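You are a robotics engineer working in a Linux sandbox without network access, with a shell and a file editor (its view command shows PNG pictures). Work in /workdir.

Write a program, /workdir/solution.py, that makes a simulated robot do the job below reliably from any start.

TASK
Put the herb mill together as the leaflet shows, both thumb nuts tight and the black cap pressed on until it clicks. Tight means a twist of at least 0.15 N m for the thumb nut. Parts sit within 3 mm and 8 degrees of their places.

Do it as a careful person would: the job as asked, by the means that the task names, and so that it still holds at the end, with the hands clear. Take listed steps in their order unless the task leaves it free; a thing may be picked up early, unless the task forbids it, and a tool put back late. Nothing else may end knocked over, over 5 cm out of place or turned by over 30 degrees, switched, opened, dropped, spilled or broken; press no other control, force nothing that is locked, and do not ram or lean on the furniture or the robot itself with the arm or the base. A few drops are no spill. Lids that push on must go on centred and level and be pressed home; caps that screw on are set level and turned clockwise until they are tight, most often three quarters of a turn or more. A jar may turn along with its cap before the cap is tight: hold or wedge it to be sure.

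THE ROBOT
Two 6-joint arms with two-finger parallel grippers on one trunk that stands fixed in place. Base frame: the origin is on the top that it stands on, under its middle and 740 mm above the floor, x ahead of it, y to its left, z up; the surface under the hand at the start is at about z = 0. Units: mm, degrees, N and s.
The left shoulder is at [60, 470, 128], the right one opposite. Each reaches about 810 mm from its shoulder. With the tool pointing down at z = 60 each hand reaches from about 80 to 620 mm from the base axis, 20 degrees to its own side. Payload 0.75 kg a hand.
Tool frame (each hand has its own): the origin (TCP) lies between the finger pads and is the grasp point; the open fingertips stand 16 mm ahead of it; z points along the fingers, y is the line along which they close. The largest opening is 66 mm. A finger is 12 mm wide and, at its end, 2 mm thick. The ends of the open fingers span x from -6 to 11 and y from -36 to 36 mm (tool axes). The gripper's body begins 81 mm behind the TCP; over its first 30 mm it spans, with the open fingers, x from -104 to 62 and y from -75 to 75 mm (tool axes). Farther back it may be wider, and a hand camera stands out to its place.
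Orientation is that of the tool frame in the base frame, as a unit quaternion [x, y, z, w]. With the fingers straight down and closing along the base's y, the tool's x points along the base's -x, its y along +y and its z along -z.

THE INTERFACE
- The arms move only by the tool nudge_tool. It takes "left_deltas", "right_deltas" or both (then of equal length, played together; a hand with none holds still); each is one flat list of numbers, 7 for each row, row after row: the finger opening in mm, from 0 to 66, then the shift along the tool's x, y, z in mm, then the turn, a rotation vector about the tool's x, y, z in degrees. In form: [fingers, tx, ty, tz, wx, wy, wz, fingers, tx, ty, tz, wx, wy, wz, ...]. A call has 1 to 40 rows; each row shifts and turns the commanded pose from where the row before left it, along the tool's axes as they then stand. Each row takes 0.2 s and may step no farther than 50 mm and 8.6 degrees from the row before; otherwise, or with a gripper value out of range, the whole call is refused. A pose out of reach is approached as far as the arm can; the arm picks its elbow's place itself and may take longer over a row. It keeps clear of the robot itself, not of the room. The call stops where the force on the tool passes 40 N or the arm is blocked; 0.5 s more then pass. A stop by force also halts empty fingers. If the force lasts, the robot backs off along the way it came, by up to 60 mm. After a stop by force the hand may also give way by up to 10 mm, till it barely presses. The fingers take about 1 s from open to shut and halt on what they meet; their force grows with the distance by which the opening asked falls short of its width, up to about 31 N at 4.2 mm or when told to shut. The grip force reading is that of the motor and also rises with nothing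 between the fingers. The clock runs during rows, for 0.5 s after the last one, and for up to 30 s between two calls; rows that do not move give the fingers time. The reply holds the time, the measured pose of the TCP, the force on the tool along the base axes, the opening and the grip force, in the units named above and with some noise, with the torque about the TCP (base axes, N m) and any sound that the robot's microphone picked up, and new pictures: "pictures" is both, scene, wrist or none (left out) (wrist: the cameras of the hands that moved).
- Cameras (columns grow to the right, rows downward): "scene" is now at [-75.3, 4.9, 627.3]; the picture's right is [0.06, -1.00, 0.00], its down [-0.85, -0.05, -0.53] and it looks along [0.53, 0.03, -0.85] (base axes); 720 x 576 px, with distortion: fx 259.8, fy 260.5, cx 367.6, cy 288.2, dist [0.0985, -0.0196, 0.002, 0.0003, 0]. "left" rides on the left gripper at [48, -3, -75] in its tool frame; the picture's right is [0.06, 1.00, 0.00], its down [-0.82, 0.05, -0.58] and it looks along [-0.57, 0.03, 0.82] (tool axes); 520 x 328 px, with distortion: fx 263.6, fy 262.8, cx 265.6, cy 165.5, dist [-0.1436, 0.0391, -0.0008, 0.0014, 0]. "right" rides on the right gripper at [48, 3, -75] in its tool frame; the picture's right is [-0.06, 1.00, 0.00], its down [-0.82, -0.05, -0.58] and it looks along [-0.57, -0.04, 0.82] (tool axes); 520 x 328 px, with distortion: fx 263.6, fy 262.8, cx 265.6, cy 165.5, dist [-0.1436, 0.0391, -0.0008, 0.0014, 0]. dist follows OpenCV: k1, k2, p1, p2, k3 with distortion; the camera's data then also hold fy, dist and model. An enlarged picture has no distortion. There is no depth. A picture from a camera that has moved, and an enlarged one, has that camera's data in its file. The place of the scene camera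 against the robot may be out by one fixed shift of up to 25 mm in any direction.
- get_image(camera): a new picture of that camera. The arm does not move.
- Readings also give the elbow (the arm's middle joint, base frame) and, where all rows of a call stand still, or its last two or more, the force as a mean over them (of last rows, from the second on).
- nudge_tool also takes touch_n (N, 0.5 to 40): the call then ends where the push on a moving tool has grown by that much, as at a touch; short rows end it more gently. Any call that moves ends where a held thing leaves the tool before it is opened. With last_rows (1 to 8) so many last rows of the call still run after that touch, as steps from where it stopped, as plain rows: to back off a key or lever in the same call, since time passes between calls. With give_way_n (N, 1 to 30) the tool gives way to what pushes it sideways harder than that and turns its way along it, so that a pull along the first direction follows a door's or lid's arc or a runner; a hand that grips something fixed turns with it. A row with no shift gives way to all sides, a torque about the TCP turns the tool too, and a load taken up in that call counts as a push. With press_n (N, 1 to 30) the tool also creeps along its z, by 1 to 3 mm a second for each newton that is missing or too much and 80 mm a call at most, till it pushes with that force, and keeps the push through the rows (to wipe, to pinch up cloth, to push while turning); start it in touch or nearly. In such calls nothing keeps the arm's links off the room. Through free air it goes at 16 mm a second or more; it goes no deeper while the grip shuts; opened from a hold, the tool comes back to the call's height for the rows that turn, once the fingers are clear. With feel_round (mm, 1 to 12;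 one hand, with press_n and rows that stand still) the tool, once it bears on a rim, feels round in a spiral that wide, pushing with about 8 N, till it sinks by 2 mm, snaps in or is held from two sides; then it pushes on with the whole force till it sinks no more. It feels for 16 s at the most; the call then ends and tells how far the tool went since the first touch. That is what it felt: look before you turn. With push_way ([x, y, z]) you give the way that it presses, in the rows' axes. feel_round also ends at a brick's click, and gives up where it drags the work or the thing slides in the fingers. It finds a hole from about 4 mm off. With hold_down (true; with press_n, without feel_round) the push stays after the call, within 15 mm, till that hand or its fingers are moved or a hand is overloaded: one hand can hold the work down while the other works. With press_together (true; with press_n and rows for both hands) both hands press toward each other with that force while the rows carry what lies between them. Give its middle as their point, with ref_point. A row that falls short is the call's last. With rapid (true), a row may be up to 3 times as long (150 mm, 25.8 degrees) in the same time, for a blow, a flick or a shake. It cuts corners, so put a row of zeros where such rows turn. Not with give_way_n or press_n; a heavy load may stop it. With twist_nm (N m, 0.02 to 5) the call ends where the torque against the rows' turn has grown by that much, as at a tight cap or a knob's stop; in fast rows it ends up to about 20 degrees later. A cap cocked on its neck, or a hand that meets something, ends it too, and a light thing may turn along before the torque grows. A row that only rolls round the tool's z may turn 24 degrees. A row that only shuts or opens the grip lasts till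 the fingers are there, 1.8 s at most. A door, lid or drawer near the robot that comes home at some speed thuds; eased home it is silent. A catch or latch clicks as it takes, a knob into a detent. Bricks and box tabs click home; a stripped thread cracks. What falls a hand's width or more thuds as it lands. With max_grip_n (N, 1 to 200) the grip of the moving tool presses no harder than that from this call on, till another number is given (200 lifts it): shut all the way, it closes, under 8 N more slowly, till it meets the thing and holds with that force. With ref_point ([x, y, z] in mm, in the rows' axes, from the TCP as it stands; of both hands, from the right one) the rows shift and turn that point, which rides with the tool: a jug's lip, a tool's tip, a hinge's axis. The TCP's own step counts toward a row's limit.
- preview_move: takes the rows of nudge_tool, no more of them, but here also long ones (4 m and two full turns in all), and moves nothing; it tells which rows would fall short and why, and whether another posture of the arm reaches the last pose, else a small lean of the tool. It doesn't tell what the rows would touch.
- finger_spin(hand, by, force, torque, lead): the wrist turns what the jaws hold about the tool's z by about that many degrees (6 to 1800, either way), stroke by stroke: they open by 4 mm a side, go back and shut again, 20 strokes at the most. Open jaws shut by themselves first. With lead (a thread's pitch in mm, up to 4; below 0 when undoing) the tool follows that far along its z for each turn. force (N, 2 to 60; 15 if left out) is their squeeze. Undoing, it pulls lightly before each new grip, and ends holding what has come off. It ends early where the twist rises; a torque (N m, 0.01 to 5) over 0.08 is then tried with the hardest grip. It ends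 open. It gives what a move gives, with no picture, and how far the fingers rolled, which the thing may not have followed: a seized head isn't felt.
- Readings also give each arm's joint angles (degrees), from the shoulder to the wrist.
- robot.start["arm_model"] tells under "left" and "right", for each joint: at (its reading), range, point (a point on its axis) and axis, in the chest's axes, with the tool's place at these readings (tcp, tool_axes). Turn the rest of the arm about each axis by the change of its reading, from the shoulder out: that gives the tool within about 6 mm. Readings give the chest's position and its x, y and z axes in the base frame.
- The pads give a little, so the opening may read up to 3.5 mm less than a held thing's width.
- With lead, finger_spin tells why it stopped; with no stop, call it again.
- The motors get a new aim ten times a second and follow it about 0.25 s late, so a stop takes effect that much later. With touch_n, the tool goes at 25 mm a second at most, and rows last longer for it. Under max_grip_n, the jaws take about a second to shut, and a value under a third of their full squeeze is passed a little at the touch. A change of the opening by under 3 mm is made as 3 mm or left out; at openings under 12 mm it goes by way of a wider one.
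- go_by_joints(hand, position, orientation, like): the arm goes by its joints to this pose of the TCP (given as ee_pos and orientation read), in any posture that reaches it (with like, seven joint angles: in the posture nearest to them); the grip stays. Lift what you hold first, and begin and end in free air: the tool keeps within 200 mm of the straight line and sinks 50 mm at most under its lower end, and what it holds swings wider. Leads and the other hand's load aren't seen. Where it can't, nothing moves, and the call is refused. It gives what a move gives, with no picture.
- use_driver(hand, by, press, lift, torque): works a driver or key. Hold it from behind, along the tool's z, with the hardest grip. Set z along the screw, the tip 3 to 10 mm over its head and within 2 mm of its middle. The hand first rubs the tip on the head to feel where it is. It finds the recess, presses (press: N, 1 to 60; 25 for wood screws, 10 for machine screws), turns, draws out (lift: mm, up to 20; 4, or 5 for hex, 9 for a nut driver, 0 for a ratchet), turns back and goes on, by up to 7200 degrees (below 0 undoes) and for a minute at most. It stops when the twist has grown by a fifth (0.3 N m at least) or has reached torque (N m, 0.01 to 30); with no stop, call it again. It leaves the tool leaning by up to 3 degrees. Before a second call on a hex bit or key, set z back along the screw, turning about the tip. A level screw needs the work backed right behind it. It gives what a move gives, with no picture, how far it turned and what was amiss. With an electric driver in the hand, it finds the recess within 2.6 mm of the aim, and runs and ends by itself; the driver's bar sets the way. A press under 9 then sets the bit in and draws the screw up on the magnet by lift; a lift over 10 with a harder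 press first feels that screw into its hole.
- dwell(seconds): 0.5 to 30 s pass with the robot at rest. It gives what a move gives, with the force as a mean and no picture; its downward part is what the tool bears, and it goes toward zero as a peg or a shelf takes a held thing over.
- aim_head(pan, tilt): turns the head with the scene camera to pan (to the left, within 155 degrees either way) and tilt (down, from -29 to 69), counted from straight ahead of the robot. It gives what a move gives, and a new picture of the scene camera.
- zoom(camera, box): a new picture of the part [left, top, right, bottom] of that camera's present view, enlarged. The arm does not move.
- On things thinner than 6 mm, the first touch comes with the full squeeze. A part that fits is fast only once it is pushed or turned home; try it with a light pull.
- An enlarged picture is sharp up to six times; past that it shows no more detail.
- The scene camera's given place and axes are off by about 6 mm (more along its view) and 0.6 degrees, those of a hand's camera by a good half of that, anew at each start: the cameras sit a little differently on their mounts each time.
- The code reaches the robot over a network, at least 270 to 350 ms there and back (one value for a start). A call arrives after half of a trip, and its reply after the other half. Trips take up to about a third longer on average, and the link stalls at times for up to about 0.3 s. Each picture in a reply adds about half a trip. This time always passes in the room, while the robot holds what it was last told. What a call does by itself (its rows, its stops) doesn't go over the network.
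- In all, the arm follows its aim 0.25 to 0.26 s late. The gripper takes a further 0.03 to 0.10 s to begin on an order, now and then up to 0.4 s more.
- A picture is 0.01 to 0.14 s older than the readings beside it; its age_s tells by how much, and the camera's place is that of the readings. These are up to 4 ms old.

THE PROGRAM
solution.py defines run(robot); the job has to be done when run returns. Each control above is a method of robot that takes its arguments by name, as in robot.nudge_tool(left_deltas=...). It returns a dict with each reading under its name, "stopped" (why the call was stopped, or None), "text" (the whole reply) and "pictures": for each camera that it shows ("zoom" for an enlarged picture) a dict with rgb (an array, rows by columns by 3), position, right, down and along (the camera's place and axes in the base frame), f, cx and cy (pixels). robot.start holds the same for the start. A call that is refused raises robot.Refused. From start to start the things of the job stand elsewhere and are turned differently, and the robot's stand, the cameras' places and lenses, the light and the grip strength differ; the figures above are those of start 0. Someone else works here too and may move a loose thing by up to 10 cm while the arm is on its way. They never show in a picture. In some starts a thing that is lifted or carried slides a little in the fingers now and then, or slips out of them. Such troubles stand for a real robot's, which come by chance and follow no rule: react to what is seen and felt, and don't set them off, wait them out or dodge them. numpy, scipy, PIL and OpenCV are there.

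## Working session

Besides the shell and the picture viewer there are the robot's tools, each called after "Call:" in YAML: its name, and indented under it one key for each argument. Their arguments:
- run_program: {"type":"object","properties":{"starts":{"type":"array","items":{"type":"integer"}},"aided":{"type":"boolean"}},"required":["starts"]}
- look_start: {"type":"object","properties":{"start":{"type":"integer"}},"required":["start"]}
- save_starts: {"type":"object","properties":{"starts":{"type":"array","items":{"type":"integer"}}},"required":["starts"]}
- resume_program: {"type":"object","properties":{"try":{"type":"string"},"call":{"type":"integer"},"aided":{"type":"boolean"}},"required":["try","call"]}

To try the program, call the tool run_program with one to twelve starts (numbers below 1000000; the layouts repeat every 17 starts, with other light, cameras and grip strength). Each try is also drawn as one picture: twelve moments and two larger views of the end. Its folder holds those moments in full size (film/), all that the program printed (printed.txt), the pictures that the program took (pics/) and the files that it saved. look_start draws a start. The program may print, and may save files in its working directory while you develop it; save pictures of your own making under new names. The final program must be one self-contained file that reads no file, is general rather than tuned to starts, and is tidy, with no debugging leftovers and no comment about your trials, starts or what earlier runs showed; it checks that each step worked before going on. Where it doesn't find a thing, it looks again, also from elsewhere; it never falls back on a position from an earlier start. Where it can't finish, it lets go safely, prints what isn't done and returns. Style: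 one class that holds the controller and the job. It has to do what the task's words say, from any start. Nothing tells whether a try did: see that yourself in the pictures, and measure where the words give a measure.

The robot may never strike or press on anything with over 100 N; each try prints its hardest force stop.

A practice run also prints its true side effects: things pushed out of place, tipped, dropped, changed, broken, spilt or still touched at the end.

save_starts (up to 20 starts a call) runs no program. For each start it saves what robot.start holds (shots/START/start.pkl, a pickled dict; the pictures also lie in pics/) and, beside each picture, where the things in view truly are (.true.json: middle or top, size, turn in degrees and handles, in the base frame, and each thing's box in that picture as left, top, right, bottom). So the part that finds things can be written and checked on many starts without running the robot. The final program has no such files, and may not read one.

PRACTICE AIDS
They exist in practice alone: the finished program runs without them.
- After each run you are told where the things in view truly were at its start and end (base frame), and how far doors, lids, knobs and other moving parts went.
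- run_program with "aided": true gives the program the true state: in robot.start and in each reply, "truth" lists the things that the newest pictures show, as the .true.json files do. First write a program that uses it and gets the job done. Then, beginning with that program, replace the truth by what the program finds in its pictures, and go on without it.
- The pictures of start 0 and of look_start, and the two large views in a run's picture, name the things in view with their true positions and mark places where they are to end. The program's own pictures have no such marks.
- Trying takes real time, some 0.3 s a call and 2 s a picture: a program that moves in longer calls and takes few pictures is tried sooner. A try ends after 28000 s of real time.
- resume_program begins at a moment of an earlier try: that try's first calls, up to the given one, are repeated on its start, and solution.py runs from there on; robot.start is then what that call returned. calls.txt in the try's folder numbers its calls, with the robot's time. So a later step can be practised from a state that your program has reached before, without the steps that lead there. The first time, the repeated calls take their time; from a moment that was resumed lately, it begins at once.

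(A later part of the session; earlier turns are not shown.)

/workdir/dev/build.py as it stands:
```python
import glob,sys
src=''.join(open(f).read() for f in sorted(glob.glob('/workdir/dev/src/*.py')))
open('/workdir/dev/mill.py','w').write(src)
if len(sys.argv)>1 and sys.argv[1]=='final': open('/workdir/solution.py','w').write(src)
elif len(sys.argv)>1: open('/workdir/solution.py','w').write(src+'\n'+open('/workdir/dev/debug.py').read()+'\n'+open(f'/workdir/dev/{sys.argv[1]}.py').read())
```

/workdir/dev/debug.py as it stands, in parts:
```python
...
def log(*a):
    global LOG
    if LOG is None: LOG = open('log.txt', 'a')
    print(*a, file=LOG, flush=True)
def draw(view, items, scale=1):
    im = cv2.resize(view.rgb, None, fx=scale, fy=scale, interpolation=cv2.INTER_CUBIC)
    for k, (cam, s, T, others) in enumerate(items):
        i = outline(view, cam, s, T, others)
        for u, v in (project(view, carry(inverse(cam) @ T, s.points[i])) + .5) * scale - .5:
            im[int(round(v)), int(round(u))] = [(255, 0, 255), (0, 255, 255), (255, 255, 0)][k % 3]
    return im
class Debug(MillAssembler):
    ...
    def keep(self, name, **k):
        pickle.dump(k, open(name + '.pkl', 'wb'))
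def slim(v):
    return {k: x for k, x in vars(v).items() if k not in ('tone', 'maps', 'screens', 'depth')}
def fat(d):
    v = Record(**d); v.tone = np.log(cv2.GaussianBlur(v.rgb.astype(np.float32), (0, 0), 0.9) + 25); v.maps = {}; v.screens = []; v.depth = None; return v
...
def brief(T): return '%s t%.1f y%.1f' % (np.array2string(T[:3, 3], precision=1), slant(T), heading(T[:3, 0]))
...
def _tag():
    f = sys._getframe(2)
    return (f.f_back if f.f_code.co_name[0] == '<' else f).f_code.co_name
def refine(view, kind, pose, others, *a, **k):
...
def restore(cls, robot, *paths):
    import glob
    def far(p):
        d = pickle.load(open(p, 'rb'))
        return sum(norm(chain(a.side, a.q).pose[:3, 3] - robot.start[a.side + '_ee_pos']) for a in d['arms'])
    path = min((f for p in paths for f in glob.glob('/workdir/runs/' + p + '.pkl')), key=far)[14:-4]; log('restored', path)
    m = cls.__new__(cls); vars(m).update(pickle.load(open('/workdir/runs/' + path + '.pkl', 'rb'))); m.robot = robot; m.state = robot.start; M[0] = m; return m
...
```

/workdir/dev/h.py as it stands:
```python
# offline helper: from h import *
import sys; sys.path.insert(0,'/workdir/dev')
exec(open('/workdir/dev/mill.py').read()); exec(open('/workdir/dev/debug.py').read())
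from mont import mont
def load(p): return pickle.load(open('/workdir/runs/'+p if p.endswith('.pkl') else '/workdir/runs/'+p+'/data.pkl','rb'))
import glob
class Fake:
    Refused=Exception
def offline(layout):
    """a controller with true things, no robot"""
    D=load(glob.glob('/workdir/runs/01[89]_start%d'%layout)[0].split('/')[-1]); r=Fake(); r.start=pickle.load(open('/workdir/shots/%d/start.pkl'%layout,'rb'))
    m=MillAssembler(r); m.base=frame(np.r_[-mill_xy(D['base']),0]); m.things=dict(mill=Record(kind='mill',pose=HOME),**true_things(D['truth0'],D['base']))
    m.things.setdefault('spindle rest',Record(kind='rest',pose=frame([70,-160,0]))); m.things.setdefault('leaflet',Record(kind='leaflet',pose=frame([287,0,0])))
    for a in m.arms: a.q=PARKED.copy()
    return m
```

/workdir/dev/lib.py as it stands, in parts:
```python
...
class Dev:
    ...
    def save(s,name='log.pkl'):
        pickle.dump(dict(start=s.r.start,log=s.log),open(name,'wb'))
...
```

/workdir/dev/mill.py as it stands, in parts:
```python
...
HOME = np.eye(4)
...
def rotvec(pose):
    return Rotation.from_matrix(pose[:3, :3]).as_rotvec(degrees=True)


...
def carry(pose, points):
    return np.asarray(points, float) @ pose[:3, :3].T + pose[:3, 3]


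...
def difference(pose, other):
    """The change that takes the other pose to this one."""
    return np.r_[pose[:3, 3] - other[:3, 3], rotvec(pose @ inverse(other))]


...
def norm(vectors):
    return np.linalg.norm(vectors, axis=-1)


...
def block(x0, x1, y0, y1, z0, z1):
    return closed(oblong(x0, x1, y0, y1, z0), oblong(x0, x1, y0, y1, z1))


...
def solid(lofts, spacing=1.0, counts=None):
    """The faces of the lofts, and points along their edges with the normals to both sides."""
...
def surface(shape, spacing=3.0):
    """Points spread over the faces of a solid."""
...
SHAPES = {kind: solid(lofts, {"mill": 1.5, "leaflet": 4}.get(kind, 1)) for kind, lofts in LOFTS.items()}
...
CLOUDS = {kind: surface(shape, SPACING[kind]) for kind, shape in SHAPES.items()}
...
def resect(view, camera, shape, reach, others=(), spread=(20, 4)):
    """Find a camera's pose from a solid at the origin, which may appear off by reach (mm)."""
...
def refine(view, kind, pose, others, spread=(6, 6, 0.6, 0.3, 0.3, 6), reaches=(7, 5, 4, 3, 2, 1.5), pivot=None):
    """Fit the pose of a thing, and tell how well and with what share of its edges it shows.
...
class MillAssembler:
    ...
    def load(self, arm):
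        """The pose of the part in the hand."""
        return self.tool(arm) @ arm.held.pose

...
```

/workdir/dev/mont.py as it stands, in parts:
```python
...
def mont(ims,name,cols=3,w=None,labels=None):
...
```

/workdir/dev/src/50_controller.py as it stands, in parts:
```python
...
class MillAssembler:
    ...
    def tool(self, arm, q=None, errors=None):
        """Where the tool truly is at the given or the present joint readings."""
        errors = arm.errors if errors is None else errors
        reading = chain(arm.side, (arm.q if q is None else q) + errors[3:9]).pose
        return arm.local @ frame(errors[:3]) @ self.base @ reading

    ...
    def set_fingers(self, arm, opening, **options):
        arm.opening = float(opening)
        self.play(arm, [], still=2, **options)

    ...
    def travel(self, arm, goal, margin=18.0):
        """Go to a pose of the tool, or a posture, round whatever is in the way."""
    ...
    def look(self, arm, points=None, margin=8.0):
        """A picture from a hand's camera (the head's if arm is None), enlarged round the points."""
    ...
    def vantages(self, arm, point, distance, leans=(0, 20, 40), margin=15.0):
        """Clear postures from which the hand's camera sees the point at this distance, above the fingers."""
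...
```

View /workdir/m.png

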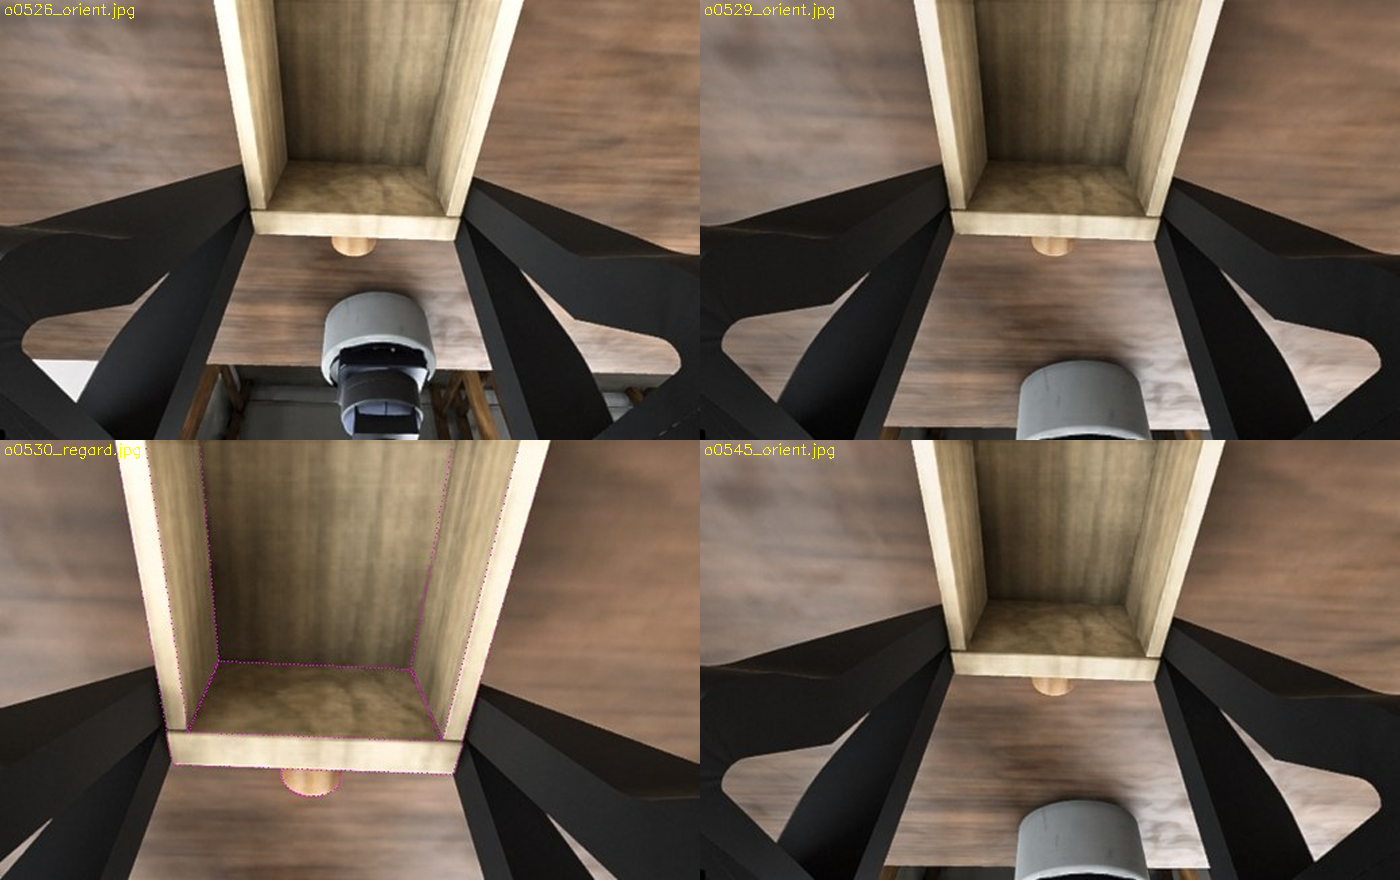

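View /workdir/runs/038_start3/film.png

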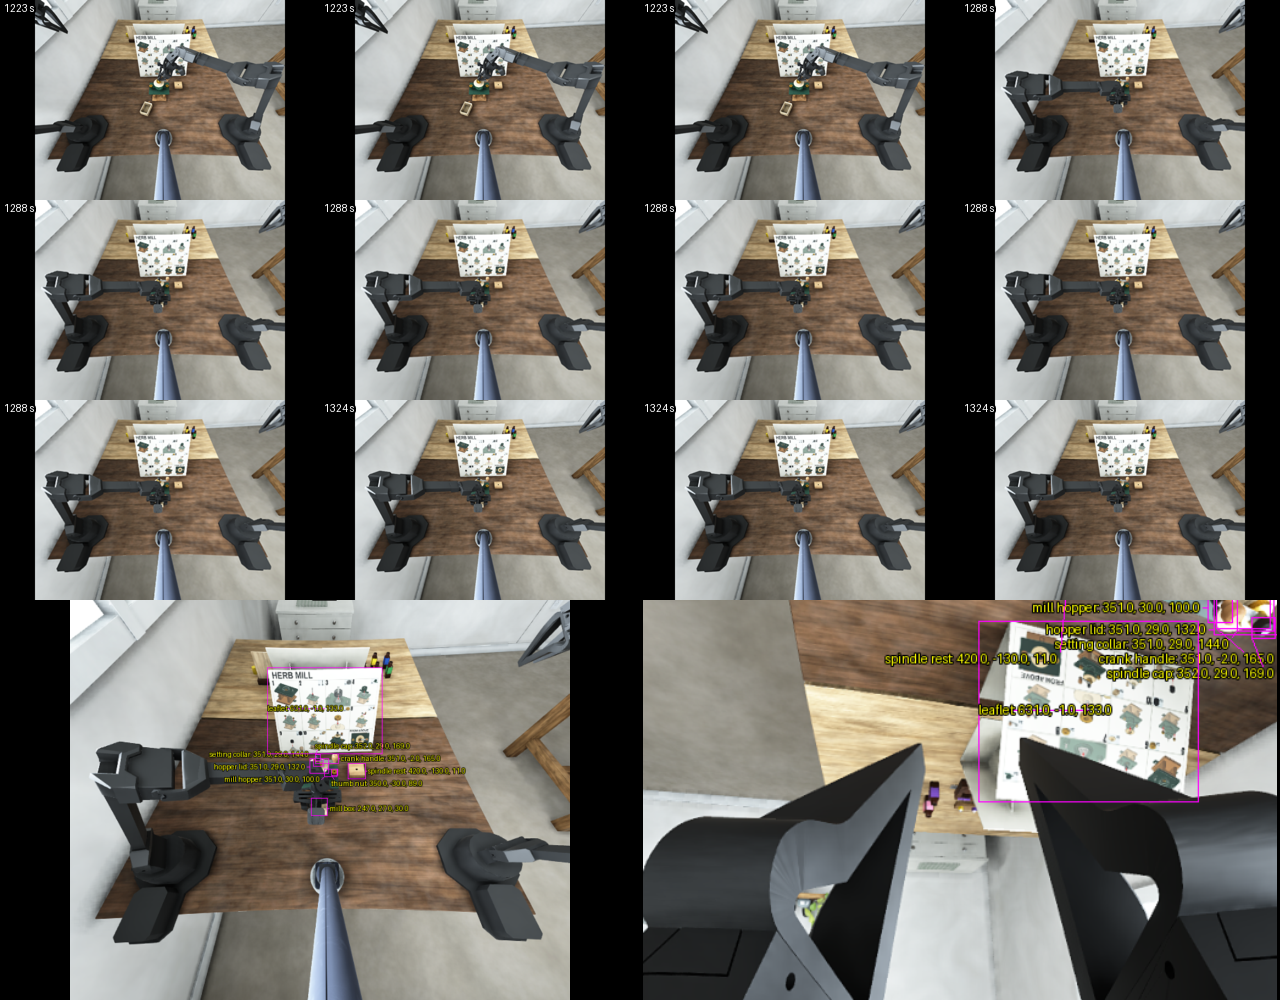

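```bash
cd /workdir/runs; ls 024_start3/pics | head -60; cat 024_start3/pics/$(ls 024_start3/pics | grep json | sed -n 12p); python3 - <<'E'
import glob,json,numpy as np
out=[]
for f in glob.glob('/workdir/runs/*/pics/*.json'):
    if 'true' in f: continue
    try: d=json.load(open(f))
    except: continue
    if 'position' not in d: continue
    p=np.array(d['position']); a=np.array(d['along'])
    if p[2]<230 and a[0]>0.55 and p[0]<260:
        t=np.array([305,40,30])-p
        c=t@a/np.linalg.norm(t)
        if c>0.93: out.append((round(a[2],2),p.round(),round(d['f']),f))
for o in sorted(out,key=lambda o:-o[0])[:20]: print(o)
E
```

```text
000_left.json
000_left.png
000_right.json
000_right.png
000_scene.json
000_scene.png
001_scene.json
001_scene.png
008_scene.json
008_scene.png
009_zoom.json
009_zoom.png
010_zoom.json
010_zoom.png
011_zoom.json
011_zoom.png
012_zoom.json
012_zoom.png
013_zoom.json
013_zoom.png
014_zoom.json
014_zoom.png
015_zoom.json
015_zoom.png
017_zoom.json
017_zoom.png
021_zoom.json
021_zoom.png
023_zoom.json
023_zoom.png
024_zoom.json
024_zoom.png
027_zoom.json
027_zoom.png
031_zoom.json
031_zoom.png
033_zoom.json
033_zoom.png
036_zoom.json
036_zoom.png
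038_zoom.json
038_zoom.png
044_zoom.json
044_zoom.png
046_zoom.json
046_zoom.png
047_zoom.json
047_zoom.png
050_zoom.json
050_zoom.png
053_zoom.json
053_zoom.png
055_zoom.json
055_zoom.png
058_zoom.json
058_zoom.png
060_zoom.json
060_zoom.png
066_zoom.json
066_zoom.png
{"position": [-78.0, -0.0, 624.8], "right": [-0.0003, -1.0, 0.0], "down": [-0.8663, 0.0003, -0.4996], "along": [0.4996, -0.0002, -0.8663], "f": 1125.0, "cx": -282.2, "cy": 485.0, "age_s": 0.03}(np.float64(-0.8), array([187., 125., 152.]), 342, '/workdir/runs/037_start3/pics/575_zoom.json')
(np.float64(-0.81), array([187., 125., 153.]), 342, '/workdir/runs/038_start3/pics/576_zoom.json')
```

```bash
cd /workdir/dev; python3 - <<'E'
import glob,json,numpy as np
from PIL import Image
from mont import mont
out=[]
for f in glob.glob('/workdir/runs/*/pics/*.json'):
    if 'true' in f: continue
    try: d=json.load(open(f))
    except: continue
    if 'position' not in d: continue
    p=np.array(d['position']); a=np.array(d['along'])
    t=np.array([305,40,30])-p; t/=np.linalg.norm(t)
    if p[2]<330 and t@a>0.9 and t[0]>0.35: out.append((round(t[0],2),p.round(),round(d['f']),f))
out=sorted(out,key=lambda o:-o[0])[:12]
for o in out: print(o)
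mont([np.array(Image.open(o[3][:-4]+'png').convert('RGB')) for o in out],'/workdir/m.png',3,520,[o[3][14:] for o in out])
E
```

```text
(np.float64(0.68), array([189., 124., 122.]), 349, '/workdir/runs/038_start3/pics/578_zoom.json')
(np.float64(0.68), array([188., 124., 123.]), 351, '/workdir/runs/037_start3/pics/577_zoom.json')
(np.float64(0.66), array([190., 125., 129.]), 321, '/workdir/runs/038_start3/pics/586_zoom.json')
(np.float64(0.66), array([191., 123., 130.]), 320, '/workdir/runs/037_start3/pics/583_zoom.json')
(np.float64(0.62), array([187., 125., 153.]), 342, '/workdir/runs/038_start3/pics/576_zoom.json')
(np.float64(0.62), array([187., 125., 152.]), 342, '/workdir/runs/037_start3/pics/575_zoom.json')
(np.float64(0.6), array([192., -77., 128.]), 689, '/workdir/runs/020_start12/pics/130_zoom.json')
(np.float64(0.55), array([207., -22., 164.]), 694, '/workdir/runs/020_start12/pics/117_zoom.json')
(np.float64(0.55), array([ 162., -157.,  118.]), 745, '/workdir/runs/020_start12/pics/156_zoom.json')
(np.float64(0.54), array([155.,  80., 257.]), 442, '/workdir/runs/024_start6/pics/030_zoom.json')
(np.float64(0.47), array([154., 155., 286.]), 278, '/workdir/runs/011_start8/pics/023_zoom.json')
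(np.float64(0.47), array([154., 155., 287.]), 363, '/workdir/runs/011_start8/pics/021_zoom.json')
```

View /workdir/m.png

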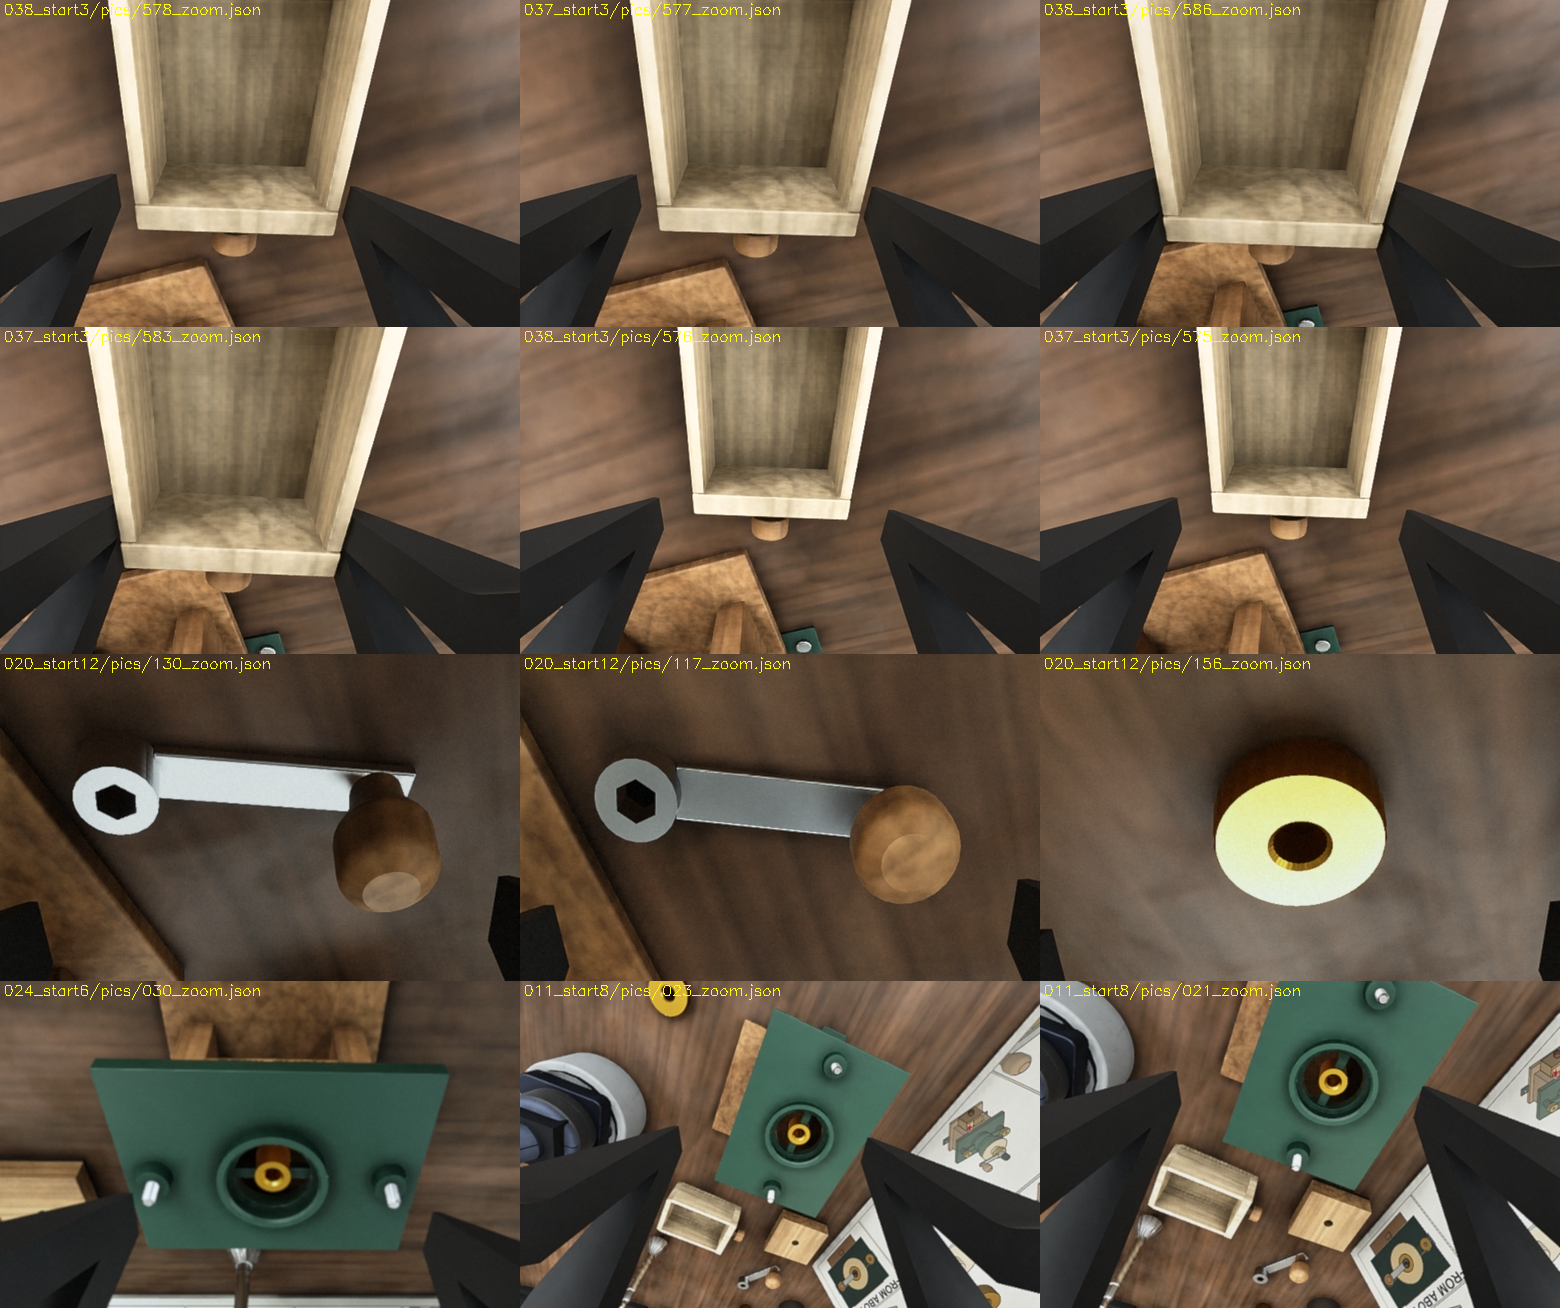

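```bash
cd /workdir/runs; sed -n 508,540p 038_start3/calls.txt | cut -c1-160; ls 038_start3/st
```

```text
508 1220.7 s nudge_tool
509 1223.0 s nudge_tool
510 1226.1 s nudge_tool
511 1235.4 s nudge_tool
512 1237.0 s nudge_tool
513 1242.6 s nudge_tool
514 1242.9 s zoom
515 1245.4 s nudge_tool
516 1245.8 s zoom
517 1248.4 s nudge_tool
518 1249.7 s nudge_tool
519 1250.9 s nudge_tool
520 1252.1 s nudge_tool
521 1253.4 s nudge_tool
522 1255.3 s nudge_tool
523 1258.0 s nudge_tool
524 1258.3 s zoom
525 1267.5 s nudge_tool
526 1267.9 s zoom
527 1272.5 s nudge_tool
528 1274.2 s nudge_tool
529 1274.5 s zoom
530 1275.2 s zoom
531 1276.9 s nudge_tool
532 1278.3 s nudge_tool
533 1279.5 s nudge_tool
534 1282.2 s nudge_tool
535 1285.0 s nudge_tool
536 1286.2 s nudge_tool
537 1287.9 s nudge_tool
538 1288.2 s zoom
539 1288.8 s zoom
540 1290.6 s nudge_tool
521.pkl
527.pkl
528.pkl
533.pkl
534.pkl
535.pkl
536.pkl
537.pkl
540.pkl
541.pkl
542.pkl
543.pkl
544.pkl
548.pkl
549.pkl
550.pkl
551.pkl
552.pkl
556.pkl
557.pkl
558.pkl
559.pkl
```

```bash
cd /workdir/dev; cat > x7.py <<'E'
def run(robot):
    m=restore(Debug,robot,'038_start3/st/534')
    try:
        L,R=m.arms
        CLOUDS['hand']=np.concatenate([surface(solid([block(-113,71,-78,78,-240,-70),block(-30,30,-50,50,-70,16)],1000),10)])
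        SHAPES['hand']=solid([block(-41, 39, -78, 78, -112, -70)],1000)
        m.things['hand']=Record(kind='hand',pose=m.tool(L)); m.things['b']=Record(kind='box',pose=m.load(L))
        P=np.array([-55,0,25.]); out=[]
        V=list(m.vantages(R,P,260,(25,40,55),20)); log([ (q.round(),(m.tool(R,q)@R.mount)[:3,3].round()) for q in V])
        m.set_fingers(R,66)
        for target in ([-120,-230,120],[-220,-170,120]):
            q=min(V,key=lambda q:norm((m.tool(R,q)@R.mount)[:3,3]-target))
            m.travel(R,q)
            v=m.look(R,np.r_[CLOUDS['mill'],carry(m.load(L),CLOUDS['box'])],10); out.append(slim(v))
            v=m.look(R,block(-80,-40,-45,45,0,60).reshape(-1,3),10); out.append(slim(v))
        v=m.look(None,np.r_[CLOUDS['mill'],carry(m.load(L),CLOUDS['box'])],10); out.append(slim(v))
        m.keep('data',views=out,load=m.load(L),tool=m.tool(L)); m.save('watch')
    except Exception: log(traceback.format_exc()); print('EXC')
E
python3 build.py x7
```

```text
(no output)
```

Call:
resume_program:
  try: "038_start3"
  call: 534
  aided: true

```text
start 3: the program ran to its end; ended at 1296 s after 8 calls; force stops 0; side effects: hm drawer is still touched; picture: runs/039_start3/film.png
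truly, at the start (base frame, mm): mill box middle [208.0, 121.0, 19.0], turned 71.0 degrees; burr spindle middle [486.0, -112.0, 58.0], turned 164.0 degrees; burr ring middle [338.0, -116.0, 10.0], turned -105.0 degrees; mill hopper middle [463.0, 61.0, 24.0], turned 86.0 degrees; hopper lid middle [312.0, 251.0, 8.0], turned 37.0 degrees; setting collar middle [436.0, -292.0, 5.0], turned 113.0 degrees; crank handle middle [336.0, -243.0, 17.0], turned 114.0 degrees; thumb nut middle [273.0, -197.0, 7.0], turned 85.0 degrees; thumb nut middle [248.0, -64.0, 7.0], turned -82.0 degrees; spindle cap middle [224.0, -22.0, 8.0], turned 61.0 degrees; spindle rest middle [420.0, -130.0, 11.0], turned -90.0 degrees; leaflet middle [631.0, -1.0, 133.0], turned -88.0 degrees
truly, at the end (base frame, mm): mill box middle [246.0, 28.0, 28.0], turned -91.0 degrees; mill hopper middle [351.0, 30.0, 100.0], turned 90.0 degrees; hopper lid middle [351.0, 29.0, 132.0], turned 111.0 degrees; setting collar middle [351.0, 29.0, 144.0], turned -97.0 degrees; crank handle middle [351.0, -2.0, 165.0], turned -91.0 degrees; thumb nut middle [350.0, -30.0, 89.0], turned -84.0 degrees; spindle cap middle [352.0, 29.0, 169.0], turned 43.0 degrees; spindle rest middle [420.0, -130.0, 11.0], turned -90.0 degrees; leaflet middle [631.0, -1.0, 133.0], turned -88.0 degrees
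```

```bash
cd /workdir/dev; cut -c1-600 ../runs/039_start3/log.txt; cat > t22.py <<'E'
from h import *
D=load('039_start3'); V=[fat(v) for v in D['views']]
ims=[]
for v in V:
    r=resect(v,v.pose,SHAPES['mill'],10,[(SHAPES['box'],D['load'])]); print(r.quality,difference(r.pose,v.pose)); v.pose=r.pose
    f=refine(v,'box',D['load'],[(SHAPES['mill'],HOME)],(4,4,3,2,2,2)); print(brief(f.pose),f.quality,f.share, rotvec(f.pose))
    ims.append(draw(v,[(v.pose,SHAPES['mill'],HOME,[(SHAPES['box'],f.pose)]),(v.pose,SHAPES['box'],f.pose,[(SHAPES['mill'],HOME)])],1.5))
mont(ims,'/workdir/m.png',2,780)
E
python3 t22.py
```

```text
restored 038_start3/st/534
[(array([ 43.,   4., 113.,  44.,  45., -79.]), array([ -43., -222.,  157.])), (array([  35.,    8.,  127.,   79.,   46., -120.]), array([ -41., -249.,   95.])), (array([ 36.,  27.,  79.,  40.,  77., -99.]), array([  67., -187.,  157.])), (array([  29.,   33.,   85.,   55.,   78., -115.]), array([  82., -209.,   95.]))]
=== checkpoint watch call 542 clock 1294.0 cpu 2Traceback (most recent call last):
  File "/workdir/dev/t22.py", line 5, in <module>
    r=resect(v,v.pose,SHAPES['mill'],10,[(SHAPES['box'],D['load'])]); print(r.quality,difference(r.pose,v.pose)); v.pose=r.pose
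  File "<string>", line 66, in resect
  File "<string>", line 56, in _tag
AttributeError: 'NoneType' object has no attribute 'f_code'
```

View /workdir/m.png

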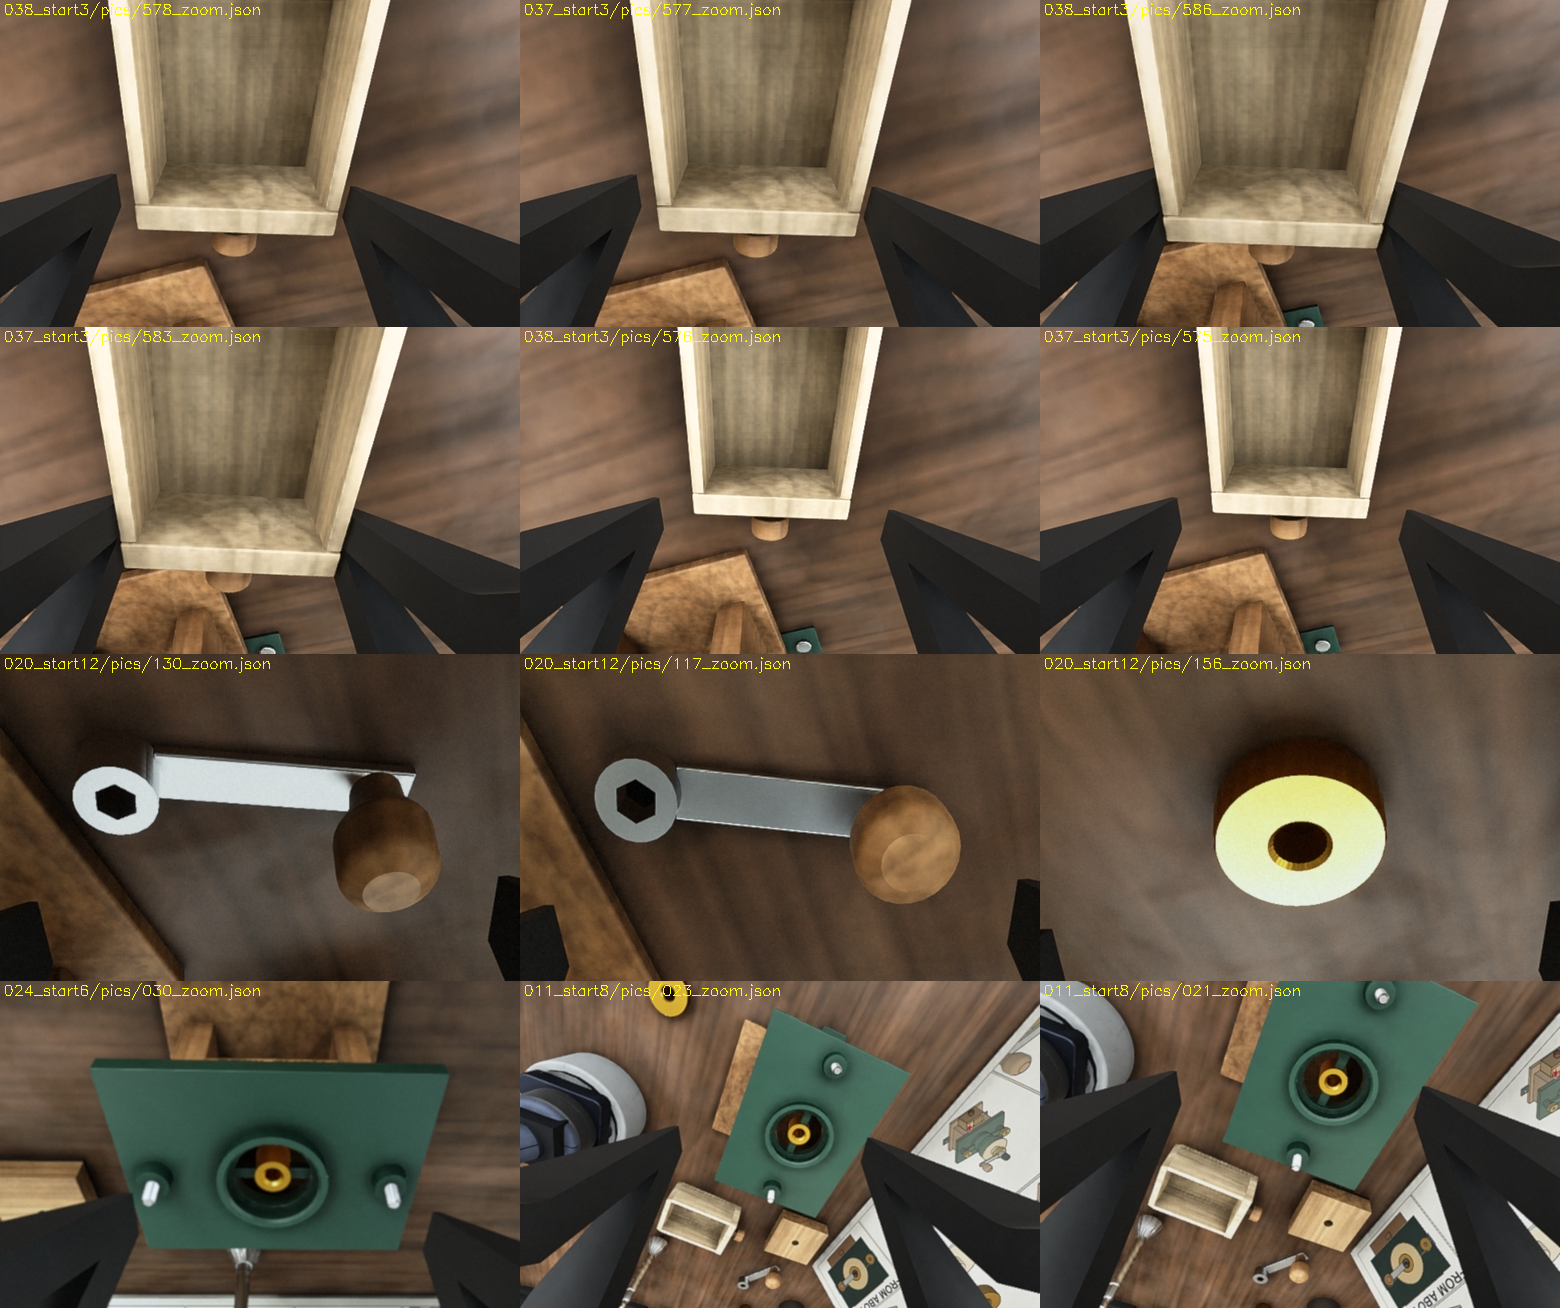

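```bash
cd /workdir/dev; python3 - <<'E'
s=open('debug.py').read()
s=s.replace("return (f.f_back if f.f_code.co_name[0] == '<' else f).f_code.co_name","return (f.f_back or f if f.f_code.co_name[0] == '<' else f).f_code.co_name")
open('debug.py','w').write(s)
E
python3 t22.py
```

```text
0.7699511355017092 [ 3.63  1.87  0.9  -0.15  0.2   0.63]
[-106.     0.3    7.3] t1.8 y-1.1 0.7717968064884877 0.7627116913421266 [ 1.17  1.37 -1.09]
0.666403836963941 [ 2.78  0.76  0.44 -0.07 -0.01  0.48]
[-107.4    0.8    6.4] t1.8 y1.4 0.7898806762009903 0.690500431964206 [0.28 1.8  1.36]
0.6969129756096574 [ 1.29  0.86 -0.03  0.    0.13  0.28]
[-105.5   -0.2    6.3] t1.2 y-0.8 0.7855098486590746 0.7023826067942329 [ 0.5   1.12 -0.78]
0.6255400889396634 [ 0.42  0.29 -0.63  0.27 -0.17  0.17]
[-105.7    0.7    5.9] t1.4 y-0.3 0.7054323320069665 0.7016288123950621 [ 0.8   1.18 -0.29]
0.24281944978812384 [-14.9   -2.6   -5.31   0.34  -0.5   -0.12]
[-106.8   -0.6    6.6] t2.8 y0.4 0.2520121556364505 1.0 [2.28 1.57 0.4 ]
```

View /workdir/m.png

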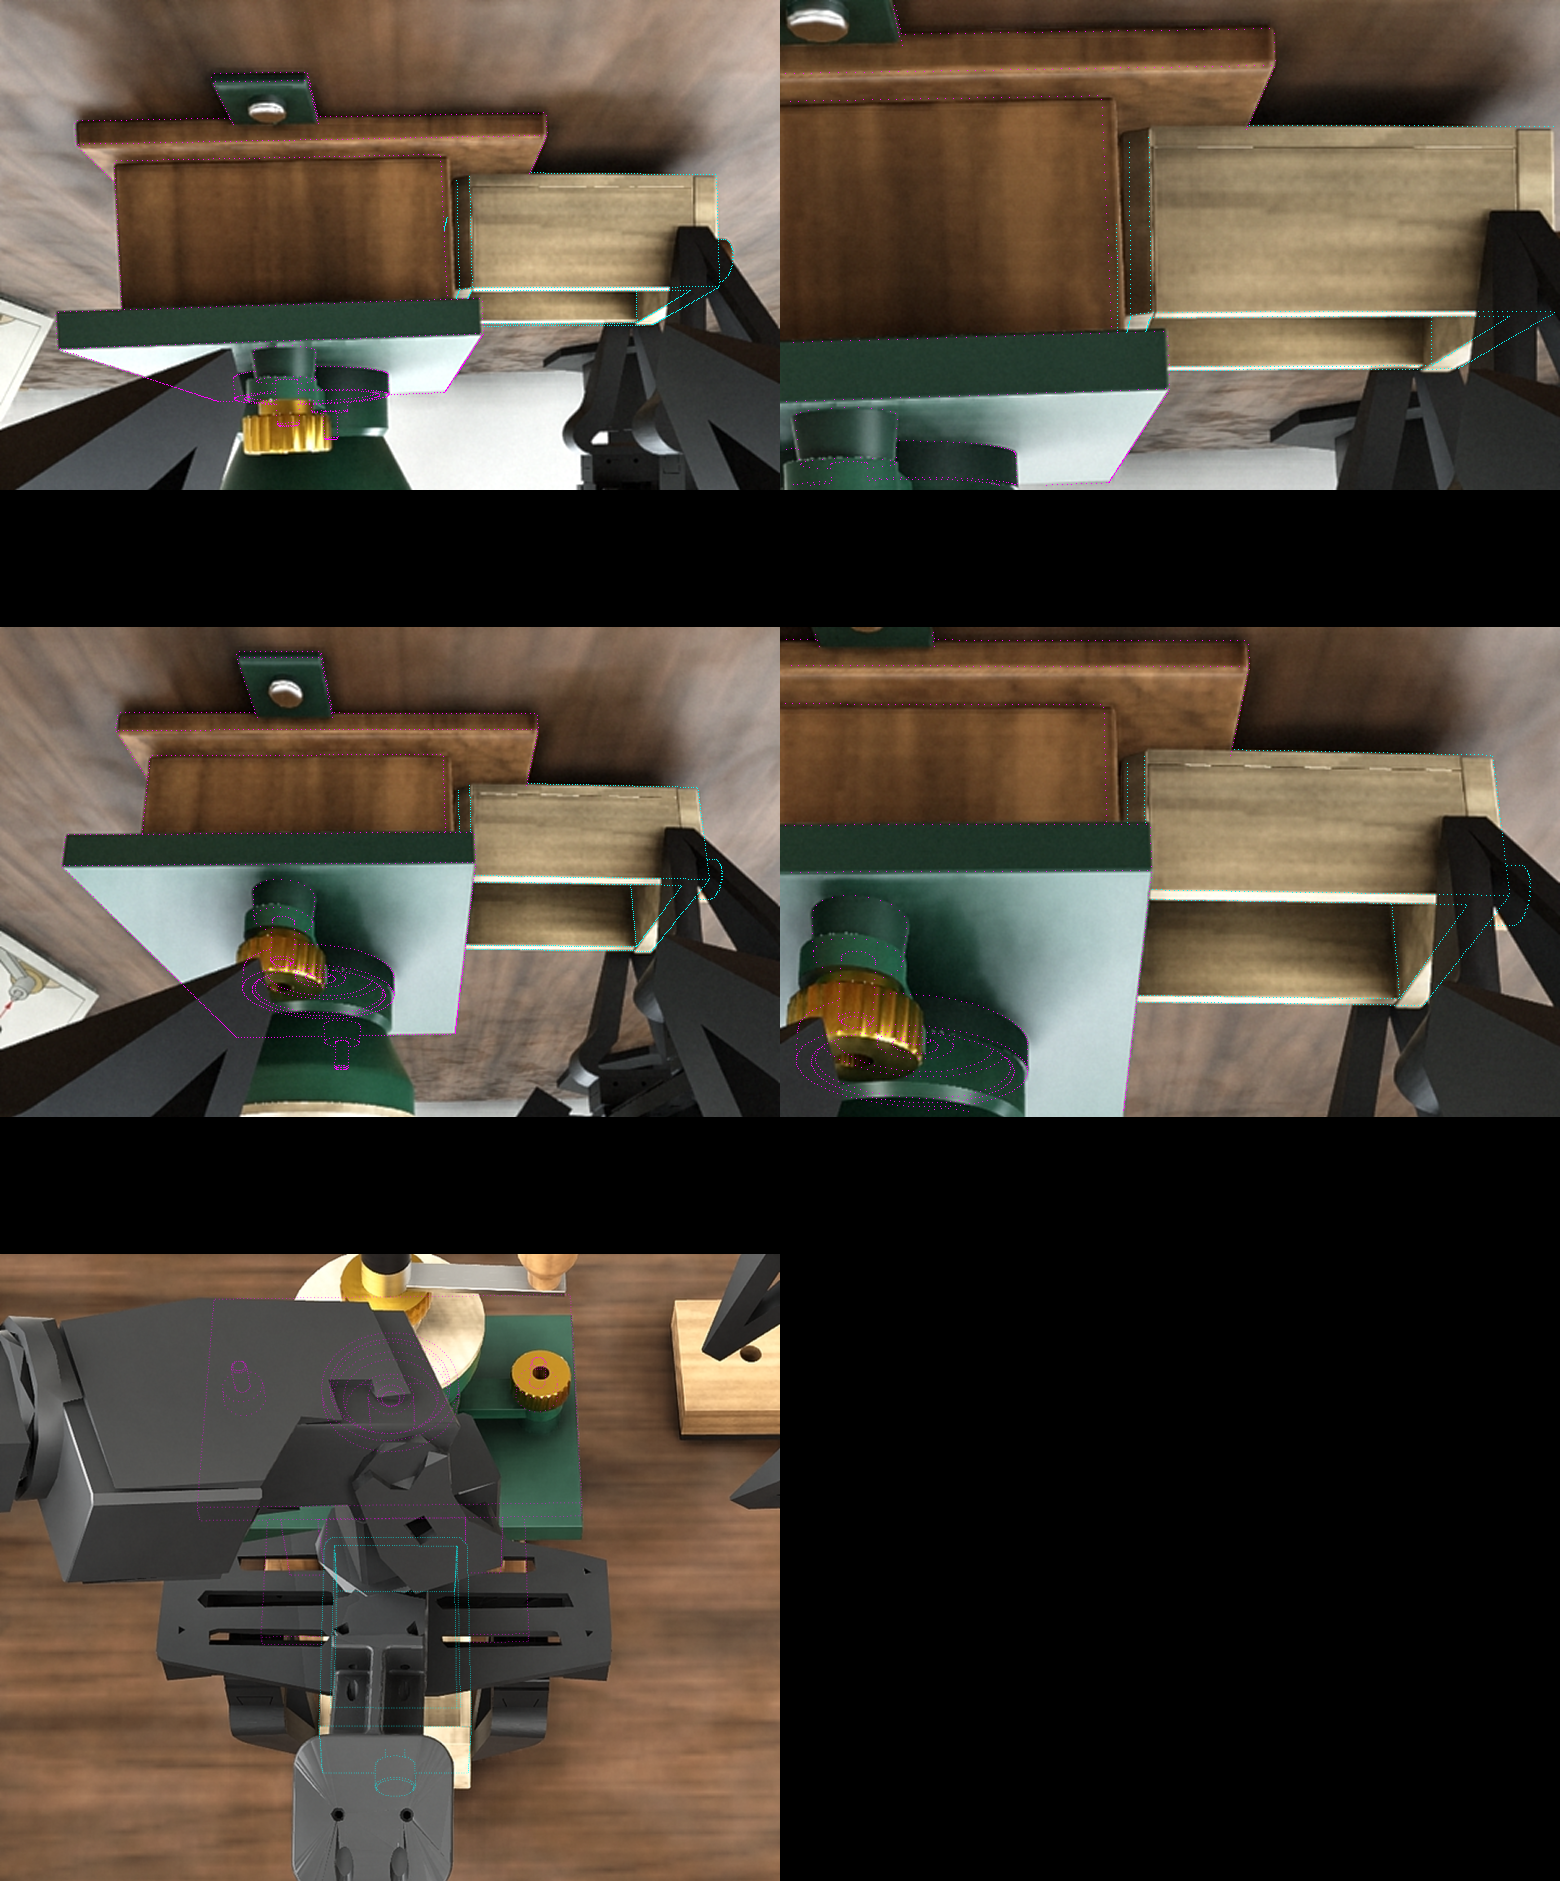

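```bash
cd /workdir/dev; python3 - <<'E'
import json,glob
for L in (0,3,8):
  d=json.load(open(glob.glob('/workdir/shots/%d/pics/*scene.true.json'%L)[0]))
  T=d['things'] if isinstance(d,dict) else d
  for t in T:
    if 'box' in t['name'] : print(L,t)
E
cat > t23.py <<'E'
from h import *
D=load('039_start3'); V=[fat(v) for v in D['views']]
ims=[V[1].rgb[40:260,150:420],V[3].rgb[40:260,150:420]]
im=np.array(Image.open('/workdir/runs/011_start8/pics/021_zoom.png').convert('RGB'))[150:290,90:260]
mont(ims+[im],'/workdir/m.png',3,520)
E
python3 t23.py; cat ba2.py | head -50
```

```text
0 {'name': 'mill box', 'centre': [183.0, 183.0, 19.0], 'size': [58.0, 105.0, 38.0], 'yaw': 138.0, 'tilt': 0, 'foot_top_z': [0.0, 38.0], 'box': [278, 304, 321, 347]}
3 {'name': 'mill box', 'centre': [208.0, 121.0, 19.0], 'size': [58.0, 105.0, 38.0], 'yaw': 71.0, 'tilt': 0, 'foot_top_z': [0.0, 38.0], 'box': [298, 315, 336, 360]}
8 {'name': 'mill box', 'centre': [151.0, -98.0, 19.0], 'size': [58.0, 105.0, 38.0], 'yaw': 86.0, 'tilt': 0, 'foot_top_z': [0.0, 38.0], 'box': [419, 281, 458, 339]}
from h import *
def bundle(views,poses,build,dims,sig,spacing=0.7,csig=(3,3,3,.5,.5,.5),reaches=(6,5,4,3,2,2,1.5,1.5,1.5),pre=8):
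    """views with .pose; poses: object pose per view (adjusted per view about object's middle)."""
    names=list(dims); d0=np.array([dims[k] for k in names],float); d=d0.copy(); sg=np.array([sig.get(k,2.0) for k in names]); n=len(d)
    mk=lambda d,c=None: solid(build(Record(**dict(zip(names,d)))),spacing,c)
    S=mk(d); X=np.zeros((len(views),6)); P0=list(poses); csig=np.array(csig,float)
    for i,v in enumerate(views):
        if pre:
            sh=grid(pre,0.7,v.pose[:3,:2].T); sc=sweep(v,v.pose,S,P0[i],sh,2,v.screens,150); P0[i]=frame(sh[sc.argmax()])@P0[i]
    for reach in reaches:
        S=mk(d); Sd=[mk(d+0.01*e,S.counts) for e in np.eye(n)]
        H=np.diag(sg**-2); g=(d-d0)/sg**2; parts=[]; Q=[]
        for i,v in enumerate(views):
            T=shifted(P0[i],X[i]); seen=outline(v,v.pose,S,T,v.screens); rel=inverse(v.pose)@T
            m=match(v,rel,S,seen,reach); Q.append(m.quality)
            f=lambda s,rel:np.sum((project(v,carry(rel,s.points[seen]))-m.pixels)*m.normals,1)
            r=f(S,rel); A=np.stack([(f(s,rel)-r)/.01 for s in Sd],1)
            B=np.stack([(f(S,inverse(v.pose)@shifted(P0[i],X[i]+.01*e))-r)/.01 for e in np.eye(6)],1)
            w=m.weights/(1+(r/(.4*reach))**2)/4
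            C=np.linalg.inv(B.T@(B*w[:,None])+np.diag(csig**-2)); E=A.T@(B*w[:,None]); gb=B.T@(w*r)+X[i]/csig**2
            H+=A.T@(A*w[:,None])-E@C@E.T; g+=A.T@(w*r)-E@C@gb; parts.append((C,E,gb))
        s=-np.linalg.solve(H,g); d+=s
        for i,(C,E,gb) in enumerate(parts): X[i]-=C@(gb+E.T@s)
    print(', '.join('%s=%.2f(%.2f)'%t for t in zip(names,d,np.sqrt(np.diag(np.linalg.inv(H)))))); print('Q',np.array(Q))
    return mk(d),[shifted(p,x) for p,x in zip(P0,X)],dict(zip(names,d))
def getviews(name,runs=('020_start0','020_start12')):
    vs,ps=[],[]
    for r in runs:
        D=load(r)
        for x in D['V']:
            if x['name']==name:
                v=fat(x); v.screens=[(finger_solid(v.width),v.tool)]; vs.append(v); ps.append(D['things'][name].pose)
    return vs,ps
```

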